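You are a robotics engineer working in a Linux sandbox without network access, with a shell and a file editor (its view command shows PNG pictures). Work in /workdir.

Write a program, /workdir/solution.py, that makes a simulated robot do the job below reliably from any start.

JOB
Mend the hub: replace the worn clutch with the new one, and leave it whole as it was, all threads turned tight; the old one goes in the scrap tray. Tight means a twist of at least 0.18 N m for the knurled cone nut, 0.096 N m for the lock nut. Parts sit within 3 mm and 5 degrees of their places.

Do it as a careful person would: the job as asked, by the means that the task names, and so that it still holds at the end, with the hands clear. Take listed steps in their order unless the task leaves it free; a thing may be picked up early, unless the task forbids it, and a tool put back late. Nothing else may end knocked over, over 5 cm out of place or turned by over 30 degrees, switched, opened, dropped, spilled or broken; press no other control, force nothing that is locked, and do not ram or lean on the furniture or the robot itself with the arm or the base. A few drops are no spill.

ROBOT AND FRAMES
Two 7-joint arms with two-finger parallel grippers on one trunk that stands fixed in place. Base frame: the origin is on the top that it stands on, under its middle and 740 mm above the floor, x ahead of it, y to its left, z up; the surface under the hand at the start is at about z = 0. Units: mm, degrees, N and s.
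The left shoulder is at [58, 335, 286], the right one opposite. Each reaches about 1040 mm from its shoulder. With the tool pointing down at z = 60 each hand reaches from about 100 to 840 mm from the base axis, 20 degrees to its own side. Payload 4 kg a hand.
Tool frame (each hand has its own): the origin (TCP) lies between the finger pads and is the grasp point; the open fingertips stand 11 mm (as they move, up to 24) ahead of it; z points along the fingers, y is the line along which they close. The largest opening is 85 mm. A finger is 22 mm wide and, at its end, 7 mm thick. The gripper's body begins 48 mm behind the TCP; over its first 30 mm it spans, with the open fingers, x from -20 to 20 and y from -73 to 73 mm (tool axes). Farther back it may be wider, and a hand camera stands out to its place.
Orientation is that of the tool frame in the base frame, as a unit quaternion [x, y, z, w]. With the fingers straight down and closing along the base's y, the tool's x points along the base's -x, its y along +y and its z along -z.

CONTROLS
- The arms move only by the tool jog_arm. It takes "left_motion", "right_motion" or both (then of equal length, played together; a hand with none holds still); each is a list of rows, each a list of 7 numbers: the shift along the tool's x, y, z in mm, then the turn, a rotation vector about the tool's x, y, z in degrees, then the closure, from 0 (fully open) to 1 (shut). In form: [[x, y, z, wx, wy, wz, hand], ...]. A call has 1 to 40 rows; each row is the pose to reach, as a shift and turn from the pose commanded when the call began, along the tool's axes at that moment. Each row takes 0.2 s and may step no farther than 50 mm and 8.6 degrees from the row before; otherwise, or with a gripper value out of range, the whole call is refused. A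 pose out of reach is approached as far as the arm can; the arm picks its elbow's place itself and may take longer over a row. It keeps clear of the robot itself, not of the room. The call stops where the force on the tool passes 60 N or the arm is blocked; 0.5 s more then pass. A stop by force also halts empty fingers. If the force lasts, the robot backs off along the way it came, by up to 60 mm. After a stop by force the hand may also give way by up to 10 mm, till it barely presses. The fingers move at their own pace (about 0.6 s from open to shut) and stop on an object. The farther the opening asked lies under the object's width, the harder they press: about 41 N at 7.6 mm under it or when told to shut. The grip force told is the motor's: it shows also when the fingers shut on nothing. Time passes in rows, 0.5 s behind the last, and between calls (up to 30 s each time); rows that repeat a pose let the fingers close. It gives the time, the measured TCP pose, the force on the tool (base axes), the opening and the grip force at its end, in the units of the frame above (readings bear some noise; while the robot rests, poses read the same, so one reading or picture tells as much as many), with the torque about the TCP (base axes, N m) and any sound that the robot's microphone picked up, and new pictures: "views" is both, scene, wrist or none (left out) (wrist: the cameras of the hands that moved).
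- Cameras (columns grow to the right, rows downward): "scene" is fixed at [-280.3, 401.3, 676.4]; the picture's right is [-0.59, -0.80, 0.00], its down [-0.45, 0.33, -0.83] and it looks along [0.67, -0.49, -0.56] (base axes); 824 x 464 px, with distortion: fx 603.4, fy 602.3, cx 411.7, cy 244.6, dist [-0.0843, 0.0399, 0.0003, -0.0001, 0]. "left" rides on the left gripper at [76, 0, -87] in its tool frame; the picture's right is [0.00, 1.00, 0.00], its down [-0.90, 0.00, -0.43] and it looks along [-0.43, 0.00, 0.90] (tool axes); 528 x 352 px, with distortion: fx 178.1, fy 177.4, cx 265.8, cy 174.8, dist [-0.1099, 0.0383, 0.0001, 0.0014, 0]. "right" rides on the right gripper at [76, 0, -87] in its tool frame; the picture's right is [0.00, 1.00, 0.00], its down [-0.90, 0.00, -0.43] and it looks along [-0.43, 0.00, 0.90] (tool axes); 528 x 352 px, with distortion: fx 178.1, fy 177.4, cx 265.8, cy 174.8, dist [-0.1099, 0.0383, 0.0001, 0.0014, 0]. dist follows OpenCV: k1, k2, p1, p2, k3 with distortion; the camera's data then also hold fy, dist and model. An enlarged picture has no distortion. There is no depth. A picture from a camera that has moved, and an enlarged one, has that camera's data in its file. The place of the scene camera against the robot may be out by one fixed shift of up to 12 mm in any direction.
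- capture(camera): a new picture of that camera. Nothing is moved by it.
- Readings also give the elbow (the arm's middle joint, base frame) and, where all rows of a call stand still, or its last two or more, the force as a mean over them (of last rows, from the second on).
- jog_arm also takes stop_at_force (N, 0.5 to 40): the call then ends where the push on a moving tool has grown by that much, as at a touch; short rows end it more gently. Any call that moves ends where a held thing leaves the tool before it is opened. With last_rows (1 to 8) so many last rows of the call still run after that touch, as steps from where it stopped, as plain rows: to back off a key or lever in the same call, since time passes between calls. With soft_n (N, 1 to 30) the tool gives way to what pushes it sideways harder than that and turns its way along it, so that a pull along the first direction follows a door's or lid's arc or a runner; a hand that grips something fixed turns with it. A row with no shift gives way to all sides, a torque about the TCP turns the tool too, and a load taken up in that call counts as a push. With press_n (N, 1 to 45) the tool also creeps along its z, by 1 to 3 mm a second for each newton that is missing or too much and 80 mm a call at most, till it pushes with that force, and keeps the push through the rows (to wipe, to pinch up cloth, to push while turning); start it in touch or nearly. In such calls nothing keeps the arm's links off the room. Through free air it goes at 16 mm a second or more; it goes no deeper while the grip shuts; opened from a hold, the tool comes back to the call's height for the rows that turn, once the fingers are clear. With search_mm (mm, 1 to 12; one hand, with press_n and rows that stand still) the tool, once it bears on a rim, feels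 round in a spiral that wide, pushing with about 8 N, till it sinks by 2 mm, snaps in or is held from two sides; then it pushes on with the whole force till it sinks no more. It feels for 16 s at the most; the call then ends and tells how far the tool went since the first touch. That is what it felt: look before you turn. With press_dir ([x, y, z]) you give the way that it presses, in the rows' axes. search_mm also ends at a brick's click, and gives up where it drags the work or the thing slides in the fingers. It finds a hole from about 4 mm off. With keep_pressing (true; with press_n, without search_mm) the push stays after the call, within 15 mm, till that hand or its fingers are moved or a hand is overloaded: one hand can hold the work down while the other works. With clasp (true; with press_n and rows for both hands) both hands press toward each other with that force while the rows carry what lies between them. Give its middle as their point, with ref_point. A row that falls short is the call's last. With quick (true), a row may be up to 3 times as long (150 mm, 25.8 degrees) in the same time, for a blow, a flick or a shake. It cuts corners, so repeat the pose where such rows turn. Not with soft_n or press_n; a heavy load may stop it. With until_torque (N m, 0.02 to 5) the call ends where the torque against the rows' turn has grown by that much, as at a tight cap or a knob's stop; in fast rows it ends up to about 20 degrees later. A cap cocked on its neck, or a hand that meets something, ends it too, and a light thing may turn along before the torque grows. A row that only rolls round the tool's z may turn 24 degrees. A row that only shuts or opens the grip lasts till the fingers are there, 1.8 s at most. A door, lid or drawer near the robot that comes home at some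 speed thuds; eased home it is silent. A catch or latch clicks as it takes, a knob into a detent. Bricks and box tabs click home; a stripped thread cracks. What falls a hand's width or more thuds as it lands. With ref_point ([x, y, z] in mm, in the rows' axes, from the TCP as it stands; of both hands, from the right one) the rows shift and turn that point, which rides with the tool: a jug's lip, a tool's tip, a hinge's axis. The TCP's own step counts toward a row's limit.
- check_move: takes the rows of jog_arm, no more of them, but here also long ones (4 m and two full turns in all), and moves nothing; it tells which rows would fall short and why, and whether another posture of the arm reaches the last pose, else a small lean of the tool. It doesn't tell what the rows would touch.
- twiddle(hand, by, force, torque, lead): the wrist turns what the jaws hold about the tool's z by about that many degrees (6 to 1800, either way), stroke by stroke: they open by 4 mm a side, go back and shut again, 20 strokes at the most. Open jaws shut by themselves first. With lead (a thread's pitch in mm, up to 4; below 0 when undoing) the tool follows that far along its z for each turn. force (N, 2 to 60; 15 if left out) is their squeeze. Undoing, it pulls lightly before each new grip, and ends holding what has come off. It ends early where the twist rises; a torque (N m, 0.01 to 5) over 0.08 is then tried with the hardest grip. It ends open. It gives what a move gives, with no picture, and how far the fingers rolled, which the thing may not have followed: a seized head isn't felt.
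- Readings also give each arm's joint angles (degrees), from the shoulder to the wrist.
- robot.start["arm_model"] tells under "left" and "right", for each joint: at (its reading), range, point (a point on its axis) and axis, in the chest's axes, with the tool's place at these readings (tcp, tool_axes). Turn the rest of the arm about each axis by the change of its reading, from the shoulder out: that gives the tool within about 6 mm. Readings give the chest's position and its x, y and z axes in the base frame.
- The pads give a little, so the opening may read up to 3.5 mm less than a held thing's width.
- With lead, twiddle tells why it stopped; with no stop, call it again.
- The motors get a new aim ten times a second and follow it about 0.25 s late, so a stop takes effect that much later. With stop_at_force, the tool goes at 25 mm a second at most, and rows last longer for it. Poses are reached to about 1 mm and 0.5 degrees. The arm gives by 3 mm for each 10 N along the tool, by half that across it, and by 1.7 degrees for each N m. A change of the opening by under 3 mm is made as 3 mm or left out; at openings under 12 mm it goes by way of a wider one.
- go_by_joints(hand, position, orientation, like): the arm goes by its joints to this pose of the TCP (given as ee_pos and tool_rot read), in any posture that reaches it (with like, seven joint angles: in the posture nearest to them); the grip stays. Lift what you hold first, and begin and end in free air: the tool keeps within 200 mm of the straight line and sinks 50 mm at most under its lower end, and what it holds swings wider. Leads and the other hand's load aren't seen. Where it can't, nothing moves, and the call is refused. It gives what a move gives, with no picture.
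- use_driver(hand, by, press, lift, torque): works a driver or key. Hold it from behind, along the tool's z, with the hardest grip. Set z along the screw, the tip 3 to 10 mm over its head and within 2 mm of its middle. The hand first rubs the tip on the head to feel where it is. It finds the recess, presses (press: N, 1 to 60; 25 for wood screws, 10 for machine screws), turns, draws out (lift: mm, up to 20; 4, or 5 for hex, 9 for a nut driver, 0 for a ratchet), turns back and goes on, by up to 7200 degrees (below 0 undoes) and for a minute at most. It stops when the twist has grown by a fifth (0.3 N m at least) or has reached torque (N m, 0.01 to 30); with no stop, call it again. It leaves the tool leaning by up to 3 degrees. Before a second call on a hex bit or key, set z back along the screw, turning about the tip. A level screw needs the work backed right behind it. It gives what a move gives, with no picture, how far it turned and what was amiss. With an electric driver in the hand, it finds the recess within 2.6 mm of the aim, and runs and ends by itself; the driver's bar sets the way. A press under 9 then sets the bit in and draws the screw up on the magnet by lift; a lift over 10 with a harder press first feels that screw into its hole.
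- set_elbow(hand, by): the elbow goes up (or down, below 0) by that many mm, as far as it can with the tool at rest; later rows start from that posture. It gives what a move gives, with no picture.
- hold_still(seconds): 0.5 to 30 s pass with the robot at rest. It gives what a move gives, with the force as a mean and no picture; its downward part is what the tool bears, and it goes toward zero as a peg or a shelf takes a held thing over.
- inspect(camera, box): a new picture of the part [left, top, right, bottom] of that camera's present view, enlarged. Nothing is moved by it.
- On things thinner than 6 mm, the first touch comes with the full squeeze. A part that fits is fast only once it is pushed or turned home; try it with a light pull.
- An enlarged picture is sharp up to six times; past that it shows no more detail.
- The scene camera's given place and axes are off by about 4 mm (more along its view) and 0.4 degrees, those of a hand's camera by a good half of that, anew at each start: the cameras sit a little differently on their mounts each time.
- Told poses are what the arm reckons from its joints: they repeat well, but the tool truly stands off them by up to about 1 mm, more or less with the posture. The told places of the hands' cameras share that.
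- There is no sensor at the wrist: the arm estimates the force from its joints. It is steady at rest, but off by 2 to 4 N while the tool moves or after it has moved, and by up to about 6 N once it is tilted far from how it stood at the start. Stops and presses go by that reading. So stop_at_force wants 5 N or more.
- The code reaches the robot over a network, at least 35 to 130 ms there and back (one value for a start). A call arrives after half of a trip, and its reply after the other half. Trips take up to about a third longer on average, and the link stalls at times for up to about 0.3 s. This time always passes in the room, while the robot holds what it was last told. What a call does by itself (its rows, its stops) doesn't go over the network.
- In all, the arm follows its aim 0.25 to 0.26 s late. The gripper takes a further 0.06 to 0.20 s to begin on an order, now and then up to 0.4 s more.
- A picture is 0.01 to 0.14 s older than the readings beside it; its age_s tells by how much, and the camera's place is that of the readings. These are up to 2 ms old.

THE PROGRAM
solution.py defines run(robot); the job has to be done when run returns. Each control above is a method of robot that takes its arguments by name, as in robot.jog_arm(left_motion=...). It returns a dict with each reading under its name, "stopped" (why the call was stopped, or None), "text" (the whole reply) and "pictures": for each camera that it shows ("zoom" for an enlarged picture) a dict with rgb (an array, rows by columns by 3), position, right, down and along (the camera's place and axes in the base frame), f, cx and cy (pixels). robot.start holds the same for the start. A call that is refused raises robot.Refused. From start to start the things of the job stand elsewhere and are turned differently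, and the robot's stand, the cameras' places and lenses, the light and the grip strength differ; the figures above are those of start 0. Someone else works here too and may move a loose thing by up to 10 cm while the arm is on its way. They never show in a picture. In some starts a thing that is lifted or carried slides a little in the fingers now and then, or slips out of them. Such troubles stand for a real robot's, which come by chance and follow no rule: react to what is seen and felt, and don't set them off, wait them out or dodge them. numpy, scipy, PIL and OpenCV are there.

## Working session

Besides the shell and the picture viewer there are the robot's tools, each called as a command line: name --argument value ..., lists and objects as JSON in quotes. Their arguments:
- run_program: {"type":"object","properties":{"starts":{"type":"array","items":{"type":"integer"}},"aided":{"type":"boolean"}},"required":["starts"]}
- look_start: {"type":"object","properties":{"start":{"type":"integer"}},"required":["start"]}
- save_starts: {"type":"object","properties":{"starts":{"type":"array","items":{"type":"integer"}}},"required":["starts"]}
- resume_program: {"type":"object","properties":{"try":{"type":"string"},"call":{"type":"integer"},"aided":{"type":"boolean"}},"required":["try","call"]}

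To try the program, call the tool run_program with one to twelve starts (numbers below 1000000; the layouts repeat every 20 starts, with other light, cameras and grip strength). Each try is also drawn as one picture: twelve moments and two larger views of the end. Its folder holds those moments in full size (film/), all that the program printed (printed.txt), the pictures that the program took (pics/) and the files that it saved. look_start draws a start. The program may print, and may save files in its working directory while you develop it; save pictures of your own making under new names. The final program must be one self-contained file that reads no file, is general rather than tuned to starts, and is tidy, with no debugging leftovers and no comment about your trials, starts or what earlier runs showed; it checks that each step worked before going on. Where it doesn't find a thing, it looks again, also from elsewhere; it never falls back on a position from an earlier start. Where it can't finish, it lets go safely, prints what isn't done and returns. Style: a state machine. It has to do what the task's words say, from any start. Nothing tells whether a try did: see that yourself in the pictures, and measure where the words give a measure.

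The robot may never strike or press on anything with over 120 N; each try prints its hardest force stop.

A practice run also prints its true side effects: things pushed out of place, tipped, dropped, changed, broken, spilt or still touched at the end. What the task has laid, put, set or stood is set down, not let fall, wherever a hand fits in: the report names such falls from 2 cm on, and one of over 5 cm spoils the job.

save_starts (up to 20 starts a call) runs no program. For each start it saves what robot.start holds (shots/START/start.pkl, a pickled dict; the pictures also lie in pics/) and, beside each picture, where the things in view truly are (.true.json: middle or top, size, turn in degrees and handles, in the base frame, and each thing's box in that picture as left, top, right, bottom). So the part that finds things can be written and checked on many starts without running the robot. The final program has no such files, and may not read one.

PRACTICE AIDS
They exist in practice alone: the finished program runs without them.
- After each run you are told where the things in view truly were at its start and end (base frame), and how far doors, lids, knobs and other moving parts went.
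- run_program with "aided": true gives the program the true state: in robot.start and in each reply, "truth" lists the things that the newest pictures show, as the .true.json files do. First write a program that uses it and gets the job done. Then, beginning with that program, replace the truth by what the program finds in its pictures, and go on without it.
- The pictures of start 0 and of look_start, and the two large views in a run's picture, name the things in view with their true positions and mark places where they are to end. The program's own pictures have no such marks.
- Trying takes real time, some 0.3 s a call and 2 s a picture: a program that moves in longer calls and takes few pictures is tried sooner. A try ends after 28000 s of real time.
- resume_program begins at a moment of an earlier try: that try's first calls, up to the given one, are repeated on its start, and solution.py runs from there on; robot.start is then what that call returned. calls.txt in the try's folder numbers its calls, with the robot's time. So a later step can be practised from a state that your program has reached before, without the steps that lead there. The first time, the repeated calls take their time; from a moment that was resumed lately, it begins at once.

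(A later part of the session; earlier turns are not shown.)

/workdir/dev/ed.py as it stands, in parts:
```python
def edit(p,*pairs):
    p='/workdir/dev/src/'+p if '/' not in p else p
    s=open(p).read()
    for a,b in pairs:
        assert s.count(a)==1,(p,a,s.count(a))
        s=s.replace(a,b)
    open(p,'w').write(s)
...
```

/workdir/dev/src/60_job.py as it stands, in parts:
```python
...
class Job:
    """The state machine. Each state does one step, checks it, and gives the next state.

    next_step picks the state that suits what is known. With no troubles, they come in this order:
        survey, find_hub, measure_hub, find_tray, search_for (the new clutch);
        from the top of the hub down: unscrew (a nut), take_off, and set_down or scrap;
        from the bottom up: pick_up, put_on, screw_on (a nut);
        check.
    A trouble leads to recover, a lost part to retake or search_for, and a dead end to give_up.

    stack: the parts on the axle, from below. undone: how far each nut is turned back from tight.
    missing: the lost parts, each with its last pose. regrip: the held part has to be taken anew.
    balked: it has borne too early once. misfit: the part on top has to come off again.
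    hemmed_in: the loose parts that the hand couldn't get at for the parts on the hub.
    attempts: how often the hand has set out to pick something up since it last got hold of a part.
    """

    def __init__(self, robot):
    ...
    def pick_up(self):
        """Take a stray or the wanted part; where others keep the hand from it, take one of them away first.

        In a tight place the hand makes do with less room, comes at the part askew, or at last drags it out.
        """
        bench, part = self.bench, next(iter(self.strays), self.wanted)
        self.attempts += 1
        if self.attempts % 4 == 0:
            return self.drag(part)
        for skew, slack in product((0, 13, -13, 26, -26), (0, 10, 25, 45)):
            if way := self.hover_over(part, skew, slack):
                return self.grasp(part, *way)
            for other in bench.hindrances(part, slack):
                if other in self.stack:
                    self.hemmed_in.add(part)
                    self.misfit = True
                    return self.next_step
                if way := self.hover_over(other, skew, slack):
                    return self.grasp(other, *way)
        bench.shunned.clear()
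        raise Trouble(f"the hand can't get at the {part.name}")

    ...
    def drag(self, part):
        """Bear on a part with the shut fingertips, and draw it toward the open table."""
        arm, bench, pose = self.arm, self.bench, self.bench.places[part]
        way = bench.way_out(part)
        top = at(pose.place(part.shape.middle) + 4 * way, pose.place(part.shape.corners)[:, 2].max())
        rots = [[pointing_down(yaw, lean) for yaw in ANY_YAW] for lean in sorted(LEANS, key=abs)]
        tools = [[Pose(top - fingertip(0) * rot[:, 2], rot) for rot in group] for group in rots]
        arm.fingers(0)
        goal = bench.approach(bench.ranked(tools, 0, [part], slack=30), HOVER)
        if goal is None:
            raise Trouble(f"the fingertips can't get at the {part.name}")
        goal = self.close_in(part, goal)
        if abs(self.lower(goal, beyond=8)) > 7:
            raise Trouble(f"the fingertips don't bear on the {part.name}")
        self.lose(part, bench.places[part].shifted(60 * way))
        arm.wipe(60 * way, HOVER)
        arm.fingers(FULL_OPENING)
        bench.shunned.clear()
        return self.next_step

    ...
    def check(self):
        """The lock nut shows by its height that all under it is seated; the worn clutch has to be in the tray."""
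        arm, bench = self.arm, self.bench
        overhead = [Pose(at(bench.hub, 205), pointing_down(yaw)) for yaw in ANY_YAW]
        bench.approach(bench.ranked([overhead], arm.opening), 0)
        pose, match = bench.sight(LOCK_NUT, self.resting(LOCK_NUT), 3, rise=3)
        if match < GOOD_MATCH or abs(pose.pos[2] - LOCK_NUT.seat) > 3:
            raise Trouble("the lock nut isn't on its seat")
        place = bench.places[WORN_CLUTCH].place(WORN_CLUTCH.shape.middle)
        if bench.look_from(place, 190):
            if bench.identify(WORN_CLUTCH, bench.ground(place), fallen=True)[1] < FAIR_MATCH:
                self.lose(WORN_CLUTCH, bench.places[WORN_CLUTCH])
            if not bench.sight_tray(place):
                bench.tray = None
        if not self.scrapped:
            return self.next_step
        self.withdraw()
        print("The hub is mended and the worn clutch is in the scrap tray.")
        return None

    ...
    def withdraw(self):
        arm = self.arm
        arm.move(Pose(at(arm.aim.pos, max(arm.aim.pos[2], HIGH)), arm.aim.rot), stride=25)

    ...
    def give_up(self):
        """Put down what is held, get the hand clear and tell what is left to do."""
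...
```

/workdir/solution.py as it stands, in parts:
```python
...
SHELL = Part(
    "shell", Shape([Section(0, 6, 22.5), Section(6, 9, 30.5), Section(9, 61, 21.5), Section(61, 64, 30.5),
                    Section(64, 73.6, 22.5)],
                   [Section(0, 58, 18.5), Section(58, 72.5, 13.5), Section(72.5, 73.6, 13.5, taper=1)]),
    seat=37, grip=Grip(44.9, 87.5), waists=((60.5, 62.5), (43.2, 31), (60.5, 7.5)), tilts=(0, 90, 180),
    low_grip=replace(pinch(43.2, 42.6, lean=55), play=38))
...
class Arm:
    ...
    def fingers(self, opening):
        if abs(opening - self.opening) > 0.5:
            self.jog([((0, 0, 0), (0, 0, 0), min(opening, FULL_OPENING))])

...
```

```bash
cd /workdir && for s in 9 14; do echo "== $s"; grep -E "TROUBLE|INJECT|LOST|jog1[3-9] .*w=0.0|jog[0-9]+ .*w=0.0.*stopped" runs/041_start$s/log.txt | cut -c1-200; done
```

```text
== 9
  INJECT drag new clutch [224. -25.  12.] 0
  #214 jog7 t=419 p=[225.6 -28.2  48.2] yaw=-50 ln=-0.1 F=[1 0 0] w=0.0 g=29 tz=-0.06 q3567=[1, -1, 24, -110] ez=645 stopped in row 7 : TOUCH 
  #215 jog16 t=423 p=[265.2 -72.5  48.3] yaw=-50 ln=-0.1 F=[0 2 8] w=0.0 g=31 tz=0.06 q3567=[0, 0, 21, -101] ez=650 
  LOST new clutch near [262.1 -70.9   0. ] truth ([262.0, -71.0, 12.0], 0, 132.0)
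  INJECT drag shell [290.8 220.6  36.4] 0
  #266 jog7 t=492 p=[290.5 216.8  98.3] yaw=120 ln=-0.1 F=[1 0 0] w=0.0 g=31 tz=-0.09 q3567=[-2, 2, 61, 52] ez=560 stopped in row 7 : TOUCH 
  #267 jog15 t=495 p=[280.8 160.8  92.4] yaw=120 ln=0.7 F=[2 5 8] w=0.0 g=31 tz=-0.09 q3567=[-3, 2, 51, 52] ez=595 
  LOST shell near [280.5 161.4  -0.5] truth ([351.0, 259.0, 31.0], 90, -166.0)
  INJECT drag shell [351.9 260.8  30.5] 90
TROUBLE drag the fingertips don't bear on the shell
TROUBLE pick_up the fingertips don't bear on the shell
  LOST shell near [206.3 -51.8  30.6] truth ([230.0, -82.0, 29.0], 90, 40.0)
  INJECT drag sprocket [ 530.6 -249.7   15.7] 0
TROUBLE drag the hand met something on its way
TROUBLE pick_up the hand met something on its way
  INJECT drop sprocket 13
TROUBLE put_on the part has left the fingers
TROUBLE take_off the sprocket isn't on the hub
  LOST sprocket near [210.7 101.  288.1] truth None
  INJECT drag sprocket [392.4 264.5  15.9] 180
  #493 jog7 t=883 p=[390.6 261.4  56.6] yaw=140 ln=0.0 F=[0 0 1] w=0.0 g=33 tz=0.08 q3567=[-32, 31, 75, 66] ez=446 stopped in row 7 : TOUCH 
  #494 jog16 t=887 p=[361.1 210.9  56.6] yaw=140 ln=0.0 F=[1 3 8] w=0.0 g=33 tz=-0.10 q3567=[-32, 31, 64, 60] ez=501 
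  LOST sprocket near [362.2 212.6  31.6] truth ([362.0, 213.0, 16.0], 180, -71.0)
  LOST sprocket near [ 259.9 -101.7   33. ] truth ([265.0, -114.0, 16.0], 0, 173.0)
  INJECT drag cone nut [110.  130.8   6. ] 0
  #578 jog7 t=1039 p=[106.5 132.9  36.6] yaw=150 ln=-0.1 F=[0 0 2] w=0.0 g=33 tz=0.02 q3567=[-11, 12, 37, 55] ez=597 stopped in row 7 : TOUCH 
  #579 jog16 t=1043 p=[ 56.3 163.8  36.4] yaw=150 ln=-0.2 F=[ 4 -3  8] w=0.0 g=31 tz=0.00 q3567=[-11, 12, 40, 49] ez=585 
  LOST cone nut near [ 58.1 161.1  -0.1] truth ([60.0, 159.0, 6.0], 0, -76.0)
  INJECT drag lock nut [ 410.1 -229.4    5. ] 0
  #689 jog7 t=1239 p=[ 414.7 -229.7   34.2] yaw=30 ln=0.0 F=[0 0 3] w=0.0 g=30 tz=-0.10 q3567=[-1, 1, 24, 14] ez=631 stopped in row 7 : TOUCH 
  #690 jog16 t=1243 p=[ 473.8 -229.3   34.3] yaw=30 ln=-0.1 F=[-3 -1  8] w=0.0 g=31 tz=-0.07 q3567=[-1, 1, 31, 16] ez=613 
  LOST lock nut near [ 470.6 -229.4    0. ] truth ([463.0, -229.0, 5.0], 0, 100.0)
== 14
  INJECT drag new clutch [ 202.6 -166.8   12. ] 0
  #207 jog7 t=406 p=[ 205.7 -156.5   49.4] yaw=90 ln=-16.0 F=[2 0 1] w=0.0 g=27 tz=0.13 q3567=[-9, 23, 32, 7] ez=648 stopped in row 7 : TOUCH 
  #208 jog15 t=410 p=[ 243.9 -111.    27.7] yaw=90 ln=-16.0 F=[3 0 1] w=0.0 g=27 tz=0.03 q3567=[-9, 23, 36, 10] ez=620 
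  LOST new clutch near [ 240.9 -120.7   -0. ] truth ([204.0, -166.0, 12.0], 0, -2.0)
  INJECT drag shell [229.7 229.9  36.6] 0
  #334 jog7 t=632 p=[231.7 225.8  97.7] yaw=80 ln=0.0 F=[-1 -2  2] w=0.0 g=27 tz=-0.08 q3567=[14, -12, 60, 16] ez=566 stopped in row 7 : TOUCH 
  #335 jog16 t=636 p=[261.6 173.6  82.9] yaw=80 ln=-0.0 F=[-2 -3  2] w=0.0 g=24 tz=0.03 q3567=[14, -12, 53, 21] ez=584 
  LOST shell near [259.8 178.1  -0.4] truth ([282.0, 199.0, 31.0], 90, -145.0)
  INJECT drag shell [281.3 199.7  30.5] 90
TROUBLE drag the fingertips don't bear on the shell
TROUBLE pick_up the fingertips don't bear on the shell
  LOST shell near [572.6 -65.4  30.5] truth ([576.0, -103.0, 31.0], 90, 161.0)
  INJECT drag sprocket [ 399.8 -119.3   15.7] 0
TROUBLE drag the hand met something on its way
TROUBLE pick_up the hand met something on its way
  INJECT drag cone nut [109.9 130.9   6. ] 0
  #496 jog13 t=874 p=[106.3 132.2 207.2] yaw=140 ln=0.2 F=[ 1  0 -1] w=0.0 g=28 tz=0.12 q3567=[-14, 7, 62, 50] ez=661 
  #503 jog7 t=883 p=[106.7 132.1  35.7] yaw=140 ln=0.2 F=[ 1 -1  2] w=0.0 g=28 tz=0.05 q3567=[-10, 11, 36, 46] ez=597 stopped in row 7 : TOUCH 
  #504 jog15 t=886 p=[ 51.6 154.3  35.8] yaw=140 ln=0.1 F=[ 2 -2  9] w=0.0 g=24 tz=0.01 q3567=[-10, 11, 39, 40] ez=590 
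  LOST cone nut near [ 53.9 151.8  -0.1] truth ([56.0, 152.0, 6.0], 0, 156.0)
  INJECT drag lock nut [ 320.3 -110.     5. ] 0
  #616 jog7 t=1090 p=[ 324.2 -107.9   33.9] yaw=20 ln=-0.2 F=[-1 -1  2] w=0.0 g=27 tz=0.04 q3567=[-1, 2, 21, -22] ez=636 stopped in row 7 : TOUCH 
  #617 jog16 t=1094 p=[375.4 -77.4  34. ] yaw=20 ln=-0.3 F=[-5 -4  9] w=0.0 g=24 tz=0.07 q3567=[-1, 2, 29, -20] ez=620 
  LOST lock nut near [372.4 -79.9   0. ] truth ([368.0, -83.0, 5.0], 0, 180.0)
```

```bash
cd /workdir && for s in 9 14; do f=runs/041_start$s/log.txt; n=$(grep -n "TROUBLE drag the hand met" $f | head -1| cut -d: -f1); sed -n "$((n-12)),$((n+10))p" $f | cut -c1-260; echo; done
```

```text
  #400 jog7 t=698 p=[210.8 100.7 236.3] yaw=-0 ln=0.1 F=[ 1  1 -2] w=44.8 g=39 tz=0.00 q3567=[-14, 6, 67, -77] ez=669 
  #401 jog24 t=704 p=[210.3 101.1 124. ] yaw=-0 ln=0.2 F=[ 0 -2  3] w=44.8 g=38 tz=0.06 q3567=[-12, 9, 49, -79] ez=641 
  #402 jog1 t=705 p=[210.2 100.9 124.1] yaw=-0 ln=0.1 F=[1 0 0] w=78.1 g=0 tz=0.03 q3567=[-12, 9, 49, -79] ez=640 
  #403 jog2 t=707 p=[211.  101.  165.3] yaw=-0 ln=0.1 F=[ 0  0 -1] w=78.1 g=0 tz=-0.01 q3567=[-12, 8, 55, -78] ez=654 
   #405 SEE shell hub m=0.60 [211.  100.9  73.4] tilt=0 az=0 err=[ 0.   0.9 -0.6] ttilt=0 tyaw=7.0 
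   #405 SEE shell hub m=0.59 [211.  100.9  73.3] tilt=0 az=0 err=[ 0.   0.9 -0.7] ttilt=0 tyaw=7.0 
  INJECT drag sprocket [ 530.6 -249.7   15.7] 0
STATE pick_up #405 t=708 stack=2 held=None
STATE drag #405 t=708 stack=2 held=None
  #406 jog1 t=710 p=[210.6 101.  165.5] yaw=-0 ln=0.1 F=[ 0 -2 -1] w=9.2 g=41 tz=0.06 q3567=[-12, 8, 55, -78] ez=654 
   TIGHT leg 160 drag
  #408 jog33 t=711 p=[210.6 101.  165.5] yaw=-0 ln=0.1 F=[ 0 -1 -1] w=9.2 g=41 tz=-0.10 q3567=[-12, 8, 55, -78] ez=654 stopped in row 3 : TOUCH 
TROUBLE drag the hand met something on its way
  TRUTH lock nut [ 409. -230.    5.] 0; cone nut [110. 129.   6.] 0; sprocket [ 529. -250.   16.] 0; shell [211. 100.  74.] 0; new clutch [210. 101.  79.] 0; worn clutch [ 261. -281.   16.] 0
TROUBLE pick_up the hand met something on its way
  TRUTH lock nut [ 409. -230.    5.] 0; cone nut [110. 129.   6.] 0; sprocket [ 529. -250.   16.] 0; shell [211. 100.  74.] 0; new clutch [210. 101.  79.] 0; worn clutch [ 261. -281.   16.] 0
STATE recover #412 t=711 stack=2 held=None
  #414 jog1 t=714 p=[210.1 101.8 165.2] yaw=-0 ln=0.1 F=[ 0 -1 -1] w=45.1 g=0 tz=0.01 q3567=[-12, 8, 55, -78] ez=654 
  #415 jog3 t=715 p=[211.1 101.3 210.8] yaw=-0 ln=0.1 F=[ 1  0 -1] w=45.1 g=0 tz=-0.03 q3567=[-13, 6, 62, -77] ez=665 
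STATE pick_up #415 t=715 stack=2 held=None
  #416 jog1 t=716 p=[210.6 101.2 210. ] yaw=-0 ln=0.1 F=[1 1 0] w=53.3 g=0 tz=0.06 q3567=[-13, 6, 62, -77] ez=665 
  #418 jog3 t=717 p=[210.2 100.8 311.2] yaw=-0 ln=0.2 F=[ 1  0 -2] w=53.3 g=0 tz=-0.07 q3567=[-13, 5, 79, -76] ez=679 
  #419 jog11 t=721 p=[ 530.2 -248.5  310.5] yaw=70 ln=0.0 F=[ 1 -1 -1] w=53.3 g=0 tz=-0.09 q3567=[-37, 17, 82, 46] ez=660 

  #449 jog7 t=813 p=[209.7  50.2 236.6] yaw=0 ln=-0.1 F=[ 1  0 -2] w=44.8 g=31 tz=0.06 q3567=[21, -7, 64, -60] ez=685 
  #450 jog24 t=819 p=[210.2  50.9 124.2] yaw=0 ln=0.0 F=[ 0 -4  5] w=44.8 g=31 tz=0.00 q3567=[18, -12, 45, -56] ez=658 
  #451 jog1 t=820 p=[210.2  50.8 124.3] yaw=0 ln=-0.1 F=[ 0 -3  0] w=78.5 g=0 tz=0.07 q3567=[18, -12, 45, -56] ez=658 
  #452 jog2 t=821 p=[209.4  50.1 166.5] yaw=0 ln=-0.1 F=[ 2 -1 -1] w=78.5 g=0 tz=-0.03 q3567=[19, -9, 52, -58] ez=672 
   #454 SEE shell hub m=0.52 [209.5  51.2  73.4] tilt=0 az=0 err=[-0.5  1.2 -0.6] ttilt=0 tyaw=-85.0 
   #454 SEE shell hub m=0.52 [209.5  51.2  73.4] tilt=0 az=0 err=[-0.5  1.2 -0.6] ttilt=0 tyaw=-85.0 
  INJECT drag sprocket [ 399.8 -119.3   15.7] 0
STATE pick_up #454 t=822 stack=2 held=None
STATE drag #454 t=822 stack=2 held=None
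  #455 jog1 t=825 p=[209.4  50.2 166.1] yaw=0 ln=-0.1 F=[2 1 0] w=9.2 g=34 tz=0.00 q3567=[19, -9, 52, -58] ez=671 
   TIGHT leg 60 drag
  #457 jog13 t=826 p=[209.4  50.2 166.1] yaw=0 ln=-0.1 F=[2 1 0] w=9.2 g=34 tz=0.13 q3567=[18, -9, 52, -59] ez=671 stopped in row 3 : TOUCH 
TROUBLE drag the hand met something on its way
  TRUTH lock nut [ 321. -111.    5.] 0; cone nut [111. 130.   6.] 0; sprocket [ 400. -120.   16.] 0; shell [210.  50.  74.] 0; new clutch [210.  51.  79.] 0; worn clutch [ 451. -244.   16.] 0
TROUBLE pick_up the hand met something on its way
  TRUTH lock nut [ 321. -111.    5.] 0; cone nut [111. 130.   6.] 0; sprocket [ 400. -120.   16.] 0; shell [210.  50.  74.] 0; new clutch [210.  51.  79.] 0; worn clutch [ 451. -244.   16.] 0
STATE recover #461 t=826 stack=2 held=None
  #463 jog1 t=829 p=[209.4  50.3 166.1] yaw=0 ln=-0.1 F=[ 2 -1  0] w=45.2 g=0 tz=-0.02 q3567=[18, -9, 52, -59] ez=671 
  #464 jog3 t=830 p=[210.   50.2 210.2] yaw=0 ln=-0.1 F=[ 0  0 -1] w=45.2 g=0 tz=-0.06 q3567=[19, -7, 59, -60] ez=681 
STATE pick_up #464 t=830 stack=2 held=None
  #465 jog1 t=831 p=[210.1  50.1 210.1] yaw=0 ln=-0.1 F=[ 0  0 -1] w=53.3 g=0 tz=-0.06 q3567=[19, -7, 59, -60] ez=681 
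  #467 jog1 t=832 p=[209.7  50.2 230.4] yaw=0 ln=-0.1 F=[ 0 -1  0] w=53.3 g=0 tz=0.14 q3567=[19, -7, 63, -61] ez=685 
  #468 jog8 t=835 p=[ 400.  -118.9  230.4] yaw=-60 ln=-0.1 F=[0 0 0] w=53.3 g=0 tz=0.05 q3567=[39, -14, 64, -77] ez=682 
```

```bash
cd /workdir && cat > /tmp/e.py <<'EOF'
import sys; sys.path.insert(0,'/workdir/dev')
from ed import *
edit('60_job.py',('''        arm.fingers(0)
''','''        self.withdraw()
        arm.fingers(0)
'''),
('''        if self.attempts % 4 == 0:
''','''        if self.attempts % 4 == 0 and part is not SHELL:
'''),
('''        In a tight place the hand makes do with less room, comes at the part askew, or at last drags it out.
''','''        In a tight place the hand makes do with less room, comes at the part askew, or at last drags it out;
        not the shell, which would topple.
'''),
('''    A trouble leads to recover, a lost part to retake or search_for, and a dead end to give_up.
''','''    A trouble leads to recover, a lost part to retake or search_for, a part in a corner to drag,
    and a dead end to give_up.
'''))
EOF
python3 /tmp/e.py && dev/build.sh && python3 dev/lint.py && cp solution.py dev/solution_v9.py; grep -nE "print\(|open\(|#" solution.py | grep -v "^[0-9]*:# ---\|# --"
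```

```text
1897 solution.py
lint done 1897 lines
577:# The axle is too long for the hand to reach a clutch from straight above, so the hand leans.
1361:                print(f"{state.__name__}: {trouble}")
1482:        # A nut's ends look alike, so it is taken to point the way that it did last.
1837:        print("The hub is mended and the worn clutch is in the scrap tray.")
1868:        print(f"Can't go on: {reason}.")
1887:        print("Not done:", "; ".join(left or ["the last check of the hub failed"]))
1896:        print(f"Can't go on: {error!r}.")
```

run_program --starts '[200,201,202,203,204,205,206,207,208,209]'

```text
start 200: the program ran to its end; ended at 878 s after 493 calls; force stops 0; side effects: none; picture: runs/042_start200/film.png
truly, at the start (base frame, mm): clutch middle [261.0, -106.0, 12.0], turned -33.0 degrees; hub shell middle [210.0, 100.0, 74.0], turned -90.0 degrees; sprocket driver middle [210.0, 100.0, 112.0], turned -90.0 degrees; knurled cone nut middle [210.0, 100.0, 134.0], turned -90.0 degrees; lock nut middle [210.0, 100.0, 145.0], turned -90.0 degrees; scrap tray top [451.0, -271.0, 4.0], turned -110.0 degrees; hub leaflet middle [453.0, 120.0, 133.0], turned -77.0 degrees; scrap tray middle [451.0, -271.0, 14.0], turned -110.0 degrees
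truly, at the end (base frame, mm): clutch middle [210.0, 99.0, 79.0], turned 177.0 degrees; hub shell middle [209.0, 100.0, 74.0], turned -145.0 degrees; sprocket driver middle [209.0, 100.0, 112.0], turned -90.0 degrees; knurled cone nut middle [210.0, 100.0, 134.0], turned -126.0 degrees; lock nut middle [210.0, 100.0, 145.0], turned 149.0 degrees; worn clutch middle [451.0, -271.0, 16.0], turned -116.0 degrees; scrap tray top [451.0, -271.0, 4.0], turned -110.0 degrees; scrap tray middle [451.0, -271.0, 14.0], turned -110.0 degrees; pump valve middle [300.0, -575.0, 36.0], turned -90.0 degrees; dispenser leaflet middle [519.0, -620.0, 133.0], turned -90.0 degrees; shampoo button middle [236.0, -560.0, 18.0], turned -90.0 degrees; pump valve middle [300.0, -630.0, 36.0], turned -90.0 degrees; pump holder middle [300.0, -630.0, 22.0], turned 0.0 degrees
take_off: the part has left the fingers
take_off: the part has left the fingers
put_on: the right arm stopped short: no room
put_on: the part has left the fingers
The hub is mended and the worn clutch is in the scrap tray.

start 201: the program ran to its end; ended at 760 s after 406 calls; force stops 0; side effects: none; picture: runs/042_start201/film.png
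truly, at the start (base frame, mm): clutch middle [307.0, 105.0, 12.0], turned 135.0 degrees; hub shell middle [210.0, 50.0, 74.0], turned -90.0 degrees; sprocket driver middle [210.0, 50.0, 112.0], turned -90.0 degrees; knurled cone nut middle [210.0, 50.0, 134.0], turned -90.0 degrees; lock nut middle [210.0, 50.0, 145.0], turned -90.0 degrees; scrap tray top [306.0, -294.0, 4.0], turned -73.0 degrees; hub leaflet middle [495.0, 135.0, 133.0], turned -82.0 degrees; scrap tray middle [306.0, -294.0, 14.0], turned -73.0 degrees
truly, at the end (base frame, mm): clutch middle [210.0, 50.0, 79.0], turned 175.0 degrees; hub shell middle [209.0, 50.0, 74.0], turned -95.0 degrees; sprocket driver middle [210.0, 51.0, 112.0], turned -90.0 degrees; knurled cone nut middle [210.0, 50.0, 134.0], turned 106.0 degrees; lock nut middle [210.0, 50.0, 145.0], turned 157.0 degrees; worn clutch middle [305.0, -292.0, 16.0], turned -99.0 degrees; scrap tray top [306.0, -294.0, 4.0], turned -73.0 degrees; scrap tray middle [306.0, -294.0, 14.0], turned -73.0 degrees; pump valve middle [300.0, -625.0, 36.0], turned -90.0 degrees; shampoo button middle [236.0, -610.0, 18.0], turned -90.0 degrees; pump valve middle [300.0, -680.0, 36.0], turned -90.0 degrees; pump holder middle [300.0, -680.0, 22.0], turned 0.0 degrees
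The hub is mended and the worn clutch is in the scrap tray.

start 202: the program ran to its end; ended at 786 s after 432 calls; force stops 0; side effects: none; picture: runs/042_start202/film.png
truly, at the start (base frame, mm): clutch middle [114.0, -71.0, 12.0], turned 21.0 degrees; hub shell middle [160.0, 100.0, 74.0], turned -90.0 degrees; sprocket driver middle [160.0, 100.0, 112.0], turned -90.0 degrees; knurled cone nut middle [160.0, 100.0, 134.0], turned -90.0 degrees; lock nut middle [160.0, 100.0, 145.0], turned -90.0 degrees; scrap tray top [330.0, -256.0, 4.0], turned -105.0 degrees; hub leaflet middle [451.0, 248.0, 133.0], turned -72.0 degrees; scrap tray middle [330.0, -256.0, 14.0], turned -105.0 degrees
truly, at the end (base frame, mm): clutch middle [160.0, 101.0, 79.0], turned 20.0 degrees; hub shell middle [160.0, 101.0, 74.0], turned -90.0 degrees; sprocket driver middle [160.0, 101.0, 112.0], turned -90.0 degrees; knurled cone nut middle [160.0, 100.0, 134.0], turned 128.0 degrees; lock nut middle [160.0, 100.0, 145.0], turned 159.0 degrees; worn clutch middle [330.0, -255.0, 16.0], turned -130.0 degrees; scrap tray top [330.0, -256.0, 4.0], turned -105.0 degrees; scrap tray middle [330.0, -256.0, 14.0], turned -105.0 degrees; pump valve middle [250.0, -575.0, 36.0], turned -90.0 degrees; shampoo button middle [186.0, -560.0, 18.0], turned -90.0 degrees; dispenser leaflet middle [469.0, -620.0, 133.0], turned -90.0 degrees; pump valve middle [250.0, -630.0, 36.0], turned -90.0 degrees; pump holder middle [250.0, -630.0, 22.0], turned 0.0 degrees
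The hub is mended and the worn clutch is in the scrap tray.

start 203: the program ran to its end; ended at 1107 s after 625 calls; force stops 0; side effects: none; picture: runs/042_start203/film.png
truly, at the start (base frame, mm): clutch middle [342.0, 27.0, 12.0], turned -126.0 degrees; hub shell middle [210.0, 100.0, 74.0], turned -90.0 degrees; sprocket driver middle [210.0, 100.0, 112.0], turned -90.0 degrees; knurled cone nut middle [210.0, 100.0, 134.0], turned -90.0 degrees; lock nut middle [210.0, 100.0, 145.0], turned -90.0 degrees; scrap tray top [317.0, -136.0, 4.0], turned -105.0 degrees; hub leaflet middle [518.0, 206.0, 133.0], turned -79.0 degrees; scrap tray middle [317.0, -136.0, 14.0], turned -105.0 degrees
truly, at the end (base frame, mm): clutch middle [211.0, 100.0, 79.0], turned -175.0 degrees; hub shell middle [211.0, 100.0, 74.0], turned -90.0 degrees; sprocket driver middle [211.0, 100.0, 112.0], turned -169.0 degrees; knurled cone nut middle [210.0, 100.0, 134.0], turned -167.0 degrees; lock nut middle [210.0, 100.0, 145.0], turned -140.0 degrees; worn clutch middle [305.0, -125.0, 16.0], turned 66.0 degrees; scrap tray top [317.0, -136.0, 4.0], turned -105.0 degrees; scrap tray middle [317.0, -136.0, 14.0], turned -105.0 degrees
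put_on: the part has left the fingers
retake: the new clutch isn't on the hub
set_down: the part has left the fingers
put_on: the part has left the fingers
pick_up: the part has left the fingers
pick_up: the fingers missed the cone nut
set_down: the part has left the fingers
The hub is mended and the worn clutch is in the scrap tray.

start 204: the program ran to its end; ended at 813 s after 432 calls; force stops 0; side effects: none; picture: runs/042_start204/film.png
truly, at the start (base frame, mm): clutch middle [3.0, 120.0, 12.0], turned 82.0 degrees; hub shell middle [110.0, 100.0, 74.0], turned -90.0 degrees; sprocket driver middle [110.0, 100.0, 112.0], turned -90.0 degrees; knurled cone nut middle [110.0, 100.0, 134.0], turned -90.0 degrees; lock nut middle [110.0, 100.0, 145.0], turned -90.0 degrees; scrap tray top [243.0, -248.0, 4.0], turned -93.0 degrees; hub leaflet middle [407.0, 98.0, 133.0], turned -90.0 degrees; game leaflet middle [676.0, 0.0, 133.0], turned 90.0 degrees; scrap tray middle [243.0, -248.0, 14.0], turned -93.0 degrees
truly, at the end (base frame, mm): clutch middle [110.0, 100.0, 79.0], turned 42.0 degrees; hub shell middle [110.0, 100.0, 74.0], turned -95.0 degrees; sprocket driver middle [110.0, 101.0, 112.0], turned -89.0 degrees; knurled cone nut middle [110.0, 100.0, 134.0], turned 137.0 degrees; lock nut middle [110.0, 100.0, 145.0], turned 117.0 degrees; worn clutch middle [243.0, -245.0, 16.0], turned -21.0 degrees; scrap tray top [243.0, -248.0, 4.0], turned -93.0 degrees; scrap tray middle [243.0, -248.0, 14.0], turned -93.0 degrees; pump valve middle [200.0, -575.0, 36.0], turned -90.0 degrees; shampoo button middle [136.0, -560.0, 18.0], turned -90.0 degrees; pump valve middle [200.0, -630.0, 36.0], turned -90.0 degrees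; dispenser leaflet middle [419.0, -620.0, 133.0], turned -90.0 degrees; pump holder middle [200.0, -630.0, 22.0], turned 0.0 degrees
take_off: the part has left the fingers
The hub is mended and the worn clutch is in the scrap tray.

start 205: the program ran to its end; ended at 862 s after 451 calls; force stops 0; side effects: none; picture: runs/042_start205/film.png
truly, at the start (base frame, mm): clutch middle [99.0, -25.0, 12.0], turned -141.0 degrees; hub shell middle [210.0, 50.0, 74.0], turned -90.0 degrees; sprocket driver middle [210.0, 50.0, 112.0], turned -90.0 degrees; knurled cone nut middle [210.0, 50.0, 134.0], turned -90.0 degrees; lock nut middle [210.0, 50.0, 145.0], turned -90.0 degrees; scrap tray top [214.0, -164.0, 4.0], turned 119.0 degrees; hub leaflet middle [467.0, 143.0, 133.0], turned -84.0 degrees; scrap tray middle [214.0, -164.0, 14.0], turned 119.0 degrees
truly, at the end (base frame, mm): clutch middle [211.0, 50.0, 79.0], turned -149.0 degrees; hub shell middle [210.0, 50.0, 74.0], turned -91.0 degrees; sprocket driver middle [211.0, 50.0, 112.0], turned -91.0 degrees; knurled cone nut middle [210.0, 50.0, 134.0], turned 130.0 degrees; lock nut middle [210.0, 50.0, 145.0], turned 149.0 degrees; worn clutch middle [215.0, -166.0, 16.0], turned 40.0 degrees; scrap tray top [214.0, -164.0, 4.0], turned 119.0 degrees; scrap tray middle [214.0, -164.0, 14.0], turned 119.0 degrees
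The hub is mended and the worn clutch is in the scrap tray.

start 206: the program ran to its end; ended at 1025 s after 571 calls; force stops 0; side effects: none; picture: runs/042_start206/film.png
truly, at the start (base frame, mm): clutch middle [368.0, 107.0, 12.0], turned 12.0 degrees; hub shell middle [210.0, 100.0, 74.0], turned -90.0 degrees; sprocket driver middle [210.0, 100.0, 112.0], turned -90.0 degrees; knurled cone nut middle [210.0, 100.0, 134.0], turned -90.0 degrees; lock nut middle [210.0, 100.0, 145.0], turned -90.0 degrees; scrap tray top [430.0, -234.0, 4.0], turned -61.0 degrees; hub leaflet middle [547.0, 157.0, 133.0], turned -86.0 degrees; scrap tray middle [430.0, -234.0, 14.0], turned -61.0 degrees
truly, at the end (base frame, mm): clutch middle [210.0, 99.0, 79.0], turned 26.0 degrees; hub shell middle [210.0, 100.0, 74.0], turned -90.0 degrees; sprocket driver middle [210.0, 100.0, 112.0], turned -90.0 degrees; knurled cone nut middle [210.0, 100.0, 134.0], turned 98.0 degrees; lock nut middle [210.0, 100.0, 145.0], turned -140.0 degrees; worn clutch middle [428.0, -247.0, 16.0], turned -126.0 degrees; scrap tray top [430.0, -235.0, 4.0], turned -61.0 degrees; scrap tray middle [430.0, -235.0, 14.0], turned -61.0 degrees; pump valve middle [300.0, -575.0, 36.0], turned -90.0 degrees; dispenser leaflet middle [519.0, -620.0, 133.0], turned -90.0 degrees; shampoo button middle [236.0, -560.0, 18.0], turned -90.0 degrees
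put_on: the part has left the fingers
The hub is mended and the worn clutch is in the scrap tray.

start 207: the program ran to its end; ended at 987 s after 564 calls; force stops 0; side effects: none; picture: runs/042_start207/film.png
truly, at the start (base frame, mm): clutch middle [426.0, 210.0, 12.0], turned -174.0 degrees; hub shell middle [450.0, 90.0, 74.0], turned 180.0 degrees; sprocket driver middle [450.0, 90.0, 112.0], turned 180.0 degrees; knurled cone nut middle [450.0, 90.0, 134.0], turned 180.0 degrees; lock nut middle [450.0, 90.0, 145.0], turned 180.0 degrees; scrap tray top [100.0, -127.0, 4.0], turned 172.0 degrees; hub leaflet middle [533.0, -178.0, 133.0], turned 173.0 degrees; game leaflet middle [350.0, -476.0, 133.0], turned 0.0 degrees
truly, at the end (base frame, mm): clutch middle [450.0, 90.0, 79.0], turned -144.0 degrees; hub shell middle [450.0, 90.0, 74.0], turned -176.0 degrees; sprocket driver middle [450.0, 90.0, 112.0], turned -180.0 degrees; knurled cone nut middle [450.0, 90.0, 134.0], turned 97.0 degrees; lock nut middle [450.0, 90.0, 145.0], turned 60.0 degrees; worn clutch middle [100.0, -123.0, 16.0], turned 114.0 degrees; scrap tray top [100.0, -127.0, 4.0], turned 172.0 degrees; scrap tray middle [100.0, -127.0, 14.0], turned 172.0 degrees
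scrap: the right arm stopped short: stopped in row 5 (right hand): the arm was blocked; the commanded pose is now the measured one
pick_up: the new clutch isn't where it was
pick_up: the part has left the fingers
retake: the new clutch isn't on the hub
put_on: the part has left the fingers
The hub is mended and the worn clutch is in the scrap tray.

start 208: the program ran to its end; ended at 797 s after 408 calls; force stops 0; side effects: none; picture: runs/042_start208/film.png
truly, at the start (base frame, mm): clutch middle [256.0, -4.0, 12.0], turned 178.0 degrees; hub shell middle [160.0, 150.0, 74.0], turned -90.0 degrees; sprocket driver middle [160.0, 150.0, 112.0], turned -90.0 degrees; knurled cone nut middle [160.0, 150.0, 134.0], turned -90.0 degrees; lock nut middle [160.0, 150.0, 145.0], turned -90.0 degrees; scrap tray top [396.0, -165.0, 4.0], turned -129.0 degrees; hub leaflet middle [431.0, 242.0, 133.0], turned -93.0 degrees; game leaflet middle [726.0, 50.0, 133.0], turned 90.0 degrees; scrap tray middle [396.0, -165.0, 14.0], turned -129.0 degrees
truly, at the end (base frame, mm): clutch middle [159.0, 150.0, 79.0], turned 7.0 degrees; hub shell middle [160.0, 150.0, 74.0], turned -92.0 degrees; sprocket driver middle [160.0, 150.0, 112.0], turned -90.0 degrees; knurled cone nut middle [160.0, 150.0, 134.0], turned 119.0 degrees; lock nut middle [160.0, 150.0, 145.0], turned 150.0 degrees; worn clutch middle [396.0, -161.0, 16.0], turned -150.0 degrees; scrap tray top [396.0, -165.0, 4.0], turned -129.0 degrees; scrap tray middle [396.0, -165.0, 14.0], turned -129.0 degrees; pump valve middle [250.0, -525.0, 36.0], turned -90.0 degrees; dispenser leaflet middle [469.0, -570.0, 133.0], turned -90.0 degrees
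The hub is mended and the worn clutch is in the scrap tray.

start 209: the program ran to its end; ended at 915 s after 487 calls; force stops 0; side effects: none; picture: runs/042_start209/film.png
truly, at the start (base frame, mm): clutch middle [223.0, -26.0, 12.0], turned 132.0 degrees; hub shell middle [210.0, 100.0, 74.0], turned -90.0 degrees; sprocket driver middle [210.0, 100.0, 112.0], turned -90.0 degrees; knurled cone nut middle [210.0, 100.0, 134.0], turned -90.0 degrees; lock nut middle [210.0, 100.0, 145.0], turned -90.0 degrees; scrap tray top [258.0, -286.0, 4.0], turned -81.0 degrees; hub leaflet middle [464.0, 97.0, 133.0], turned -108.0 degrees; scrap tray middle [258.0, -286.0, 14.0], turned -81.0 degrees
truly, at the end (base frame, mm): clutch middle [210.0, 99.0, 79.0], turned -78.0 degrees; hub shell middle [210.0, 100.0, 74.0], turned -89.0 degrees; sprocket driver middle [210.0, 100.0, 112.0], turned -91.0 degrees; knurled cone nut middle [210.0, 100.0, 134.0], turned 109.0 degrees; lock nut middle [210.0, 100.0, 145.0], turned 160.0 degrees; worn clutch middle [264.0, -286.0, 16.0], turned -42.0 degrees; scrap tray top [258.0, -286.0, 4.0], turned -81.0 degrees; scrap tray middle [258.0, -286.0, 14.0], turned -81.0 degrees; pump valve middle [300.0, -575.0, 36.0], turned -90.0 degrees; shampoo button middle [236.0, -560.0, 18.0], turned -90.0 degrees; pump valve middle [300.0, -630.0, 36.0], turned -90.0 degrees; pump holder middle [300.0, -630.0, 22.0], turned 0.0 degrees; body wash button middle [236.0, -640.0, 18.0], turned -90.0 degrees; locking bar middle [186.0, -640.0, 9.0], turned -90.0 degrees; dispenser leaflet middle [519.0, -620.0, 133.0], turned -90.0 degrees
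put_on: the new clutch stops 85 mm over its seat
The hub is mended and the worn clutch is in the scrap tray.
```

```bash
cd /workdir; grep -l "was blocked" runs/0[2-4]*/log.txt runs/042*/printed.txt; grep -c "over its seat" runs/0[23]*/log.txt | grep -v ":0"; f=$(grep -l "was blocked" runs/03*/log.txt | head -1); n=$(grep -n "was blocked" $f | head -1 | cut -d: -f1); sed -n "$((n-14)),$((n+16))p" $f | cut -c1-230; ls runs/042_start207 runs/042_start207/film; cat runs/042_start207/printed.txt | head
```

```text
runs/020_start29/log.txt
runs/020_start31/log.txt
runs/025_start88/log.txt
runs/028_start107/log.txt
runs/031_start127/log.txt
runs/042_start207/printed.txt
runs/031_start149/log.txt:1
runs/032_start149/log.txt:1
runs/037_start175/log.txt:1
   APPROACH n=24 got=0
   #179 SEE worn clutch hub m=0.85 [449.6  90.3  79. ] tilt=0 az=0  
   #179 SEE worn clutch hub m=0.82 [449.6  90.3  79. ] tilt=0 az=0  
  #180 jog8 t=373 p=[441.9  92.5  95.2] yaw=-10 ln=35.3 F=[2 0 2] w=49.9 g=0 tz=0.00 q3567=[22, 33, 36, -101] ez=579 
  #182 jog1 t=376 p=[442.   92.3  95.3] yaw=-10 ln=35.2 F=[1 0 2] w=32.3 g=43 tz=-0.06 q3567=[22, 33, 35, -101] ez=579 
  #183 jog21 t=380 p=[441.6  91.9 196.4] yaw=-10 ln=35.2 F=[ 1  1 -2] w=32.3 g=43 tz=-0.10 q3567=[19, 31, 48, -92] ez=627 
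STATE scrap #183 t=380 stack=0 held=worn clutch
  #185 jog2 t=382 p=[441.8  92.  230. ] yaw=-10 ln=35.2 F=[2 1 0] w=32.3 g=43 tz=-0.24 q3567=[19, 30, 53, -89] ez=638 
  #186 jog16 t=385 p=[  54.5 -163.7  229.4] yaw=40 ln=11.9 F=[2 2 0] w=32.3 g=43 tz=-0.13 q3567=[-9, 9, 57, -72] ez=682 
   APPROACH n=24 got=0
   TRAY True [ 100.  -127.5    0. ] 
  #190 jog11 t=390 p=[  76.9 -145.3  230.2] yaw=130 ln=12.0 F=[0 2 0] w=32.3 g=44 tz=-0.07 q3567=[41, 17, 57, 22] ez=648 
  #191 jog11 t=393 p=[ 100.6 -127.   230.1] yaw=220 ln=12.2 F=[0 0 0] w=32.3 g=43 tz=0.04 q3567=[72, 24, 74, 103] ez=626 
  #192 set0 t=395 p=[ 100.5 -127.2  229.6] yaw=220 ln=12.2 F=[ 0  1 -1] w=32.3 g=42 tz=0.00 q3567=[79, 7, 67, 134] ez=694 
  #193 jog5 t=401 p=[ 101.3 -131.1  158.7] yaw=219 ln=10.7 F=[1 1 0] w=32.3 g=42 tz=-0.12 q3567=[94, 20, 50, 122] ez=671 stops so far: 1 | stopped in row 5 : the arm was blocked; the commanded pose is now the measured one
TROUBLE scrap the right arm stopped short: stopped in row 5 (right hand): the arm was blocked; the commanded pose is now the measured one
STATE recover #193 t=401 stack=0 held=worn clutch
STATE scrap #194 t=403 stack=0 held=worn clutch
  #196 jog3 t=404 p=[ 101.3 -130.9  230.2] yaw=219 ln=10.7 F=[ 2  0 -1] w=32.3 g=42 tz=-0.07 q3567=[71, 14, 66, 123] ez=673 stops so far: 1
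  #197 jog8 t=406 p=[ 105.1 -157.   230.8] yaw=159 ln=11.4 F=[ 1  2 -1] w=32.3 g=43 tz=0.08 q3567=[46, 6, 59, 79] ez=674 stops so far: 1
  #198 jog8 t=408 p=[ 110.  -182.9  230.4] yaw=100 ln=12.1 F=[1 2 0] w=32.3 g=43 tz=0.12 q3567=[18, 4, 56, 25] ez=655 stops so far: 1
   APPROACH n=24 got=0
   TRAY True [  97.5 -127.5    0. ] 
  #202 jog11 t=413 p=[ 103.  -154.8  230.3] yaw=15 ln=11.9 F=[ 1  0 -1] w=32.3 g=43 tz=0.00 q3567=[-31, 2, 56, -67] ez=684 stops so far: 1
  #203 jog11 t=416 p=[  97.2 -126.8  230.4] yaw=-70 ln=11.9 F=[ 0  0 -1] w=32.3 g=43 tz=0.06 q3567=[-57, 8, 68, -161] ez=706 stops so far: 1
  #204 jog5 t=417 p=[  96.3 -127.1   83.9] yaw=-70 ln=12.0 F=[1 1 0] w=32.3 g=43 tz=-0.10 q3567=[-16, 18, 34, -176] ez=677 stops so far: 1
   APPROACH n=17 got=0
   #206 SEE worn clutch held m=0.89 [  97.3 -128.    65.4] tilt=24 az=-70  seen-hold=[0.  0.3 0.7] pitch=-0.5
  #207 jog10 t=421 p=[  97.  -127.3   36.3] yaw=-70 ln=12.0 F=[1 3 2] w=31.7 g=41 tz=0.00 q3567=[1, 12, 21, -168] ez=649 stops so far: 1
  #208 jog1 t=422 p=[  97.1 -127.7   35.4] yaw=-70 ln=12.0 F=[1 2 1] w=49.6 g=0 tz=0.01 q3567=[1, 12, 21, -168] ez=648 stops so far: 1
  #209 jog3 t=424 p=[  97.2 -127.7   91.1] yaw=-70 ln=11.9 F=[ 1  1 -1] w=49.6 g=0 tz=-0.05 q3567=[5, 6, 34, -160] ez=683 stops so far: 1
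runs/042_start207:
calls.txt
film
film.png
pics
printed.txt
solution.py

runs/042_start207/film:
00_0s.png
01_39s.png
02_65s.png
03_110s.png
04_161s.png
05_238s.png
06_302s.png
07_419s.png
08_592s.png
09_768s.png
10_853s.png
11_987s.png
scrap: the right arm stopped short: stopped in row 5 (right hand): the arm was blocked; the commanded pose is now the measured one
pick_up: the new clutch isn't where it was
pick_up: the part has left the fingers
retake: the new clutch isn't on the hub
put_on: the part has left the fingers
The hub is mended and the worn clutch is in the scrap tray.
```

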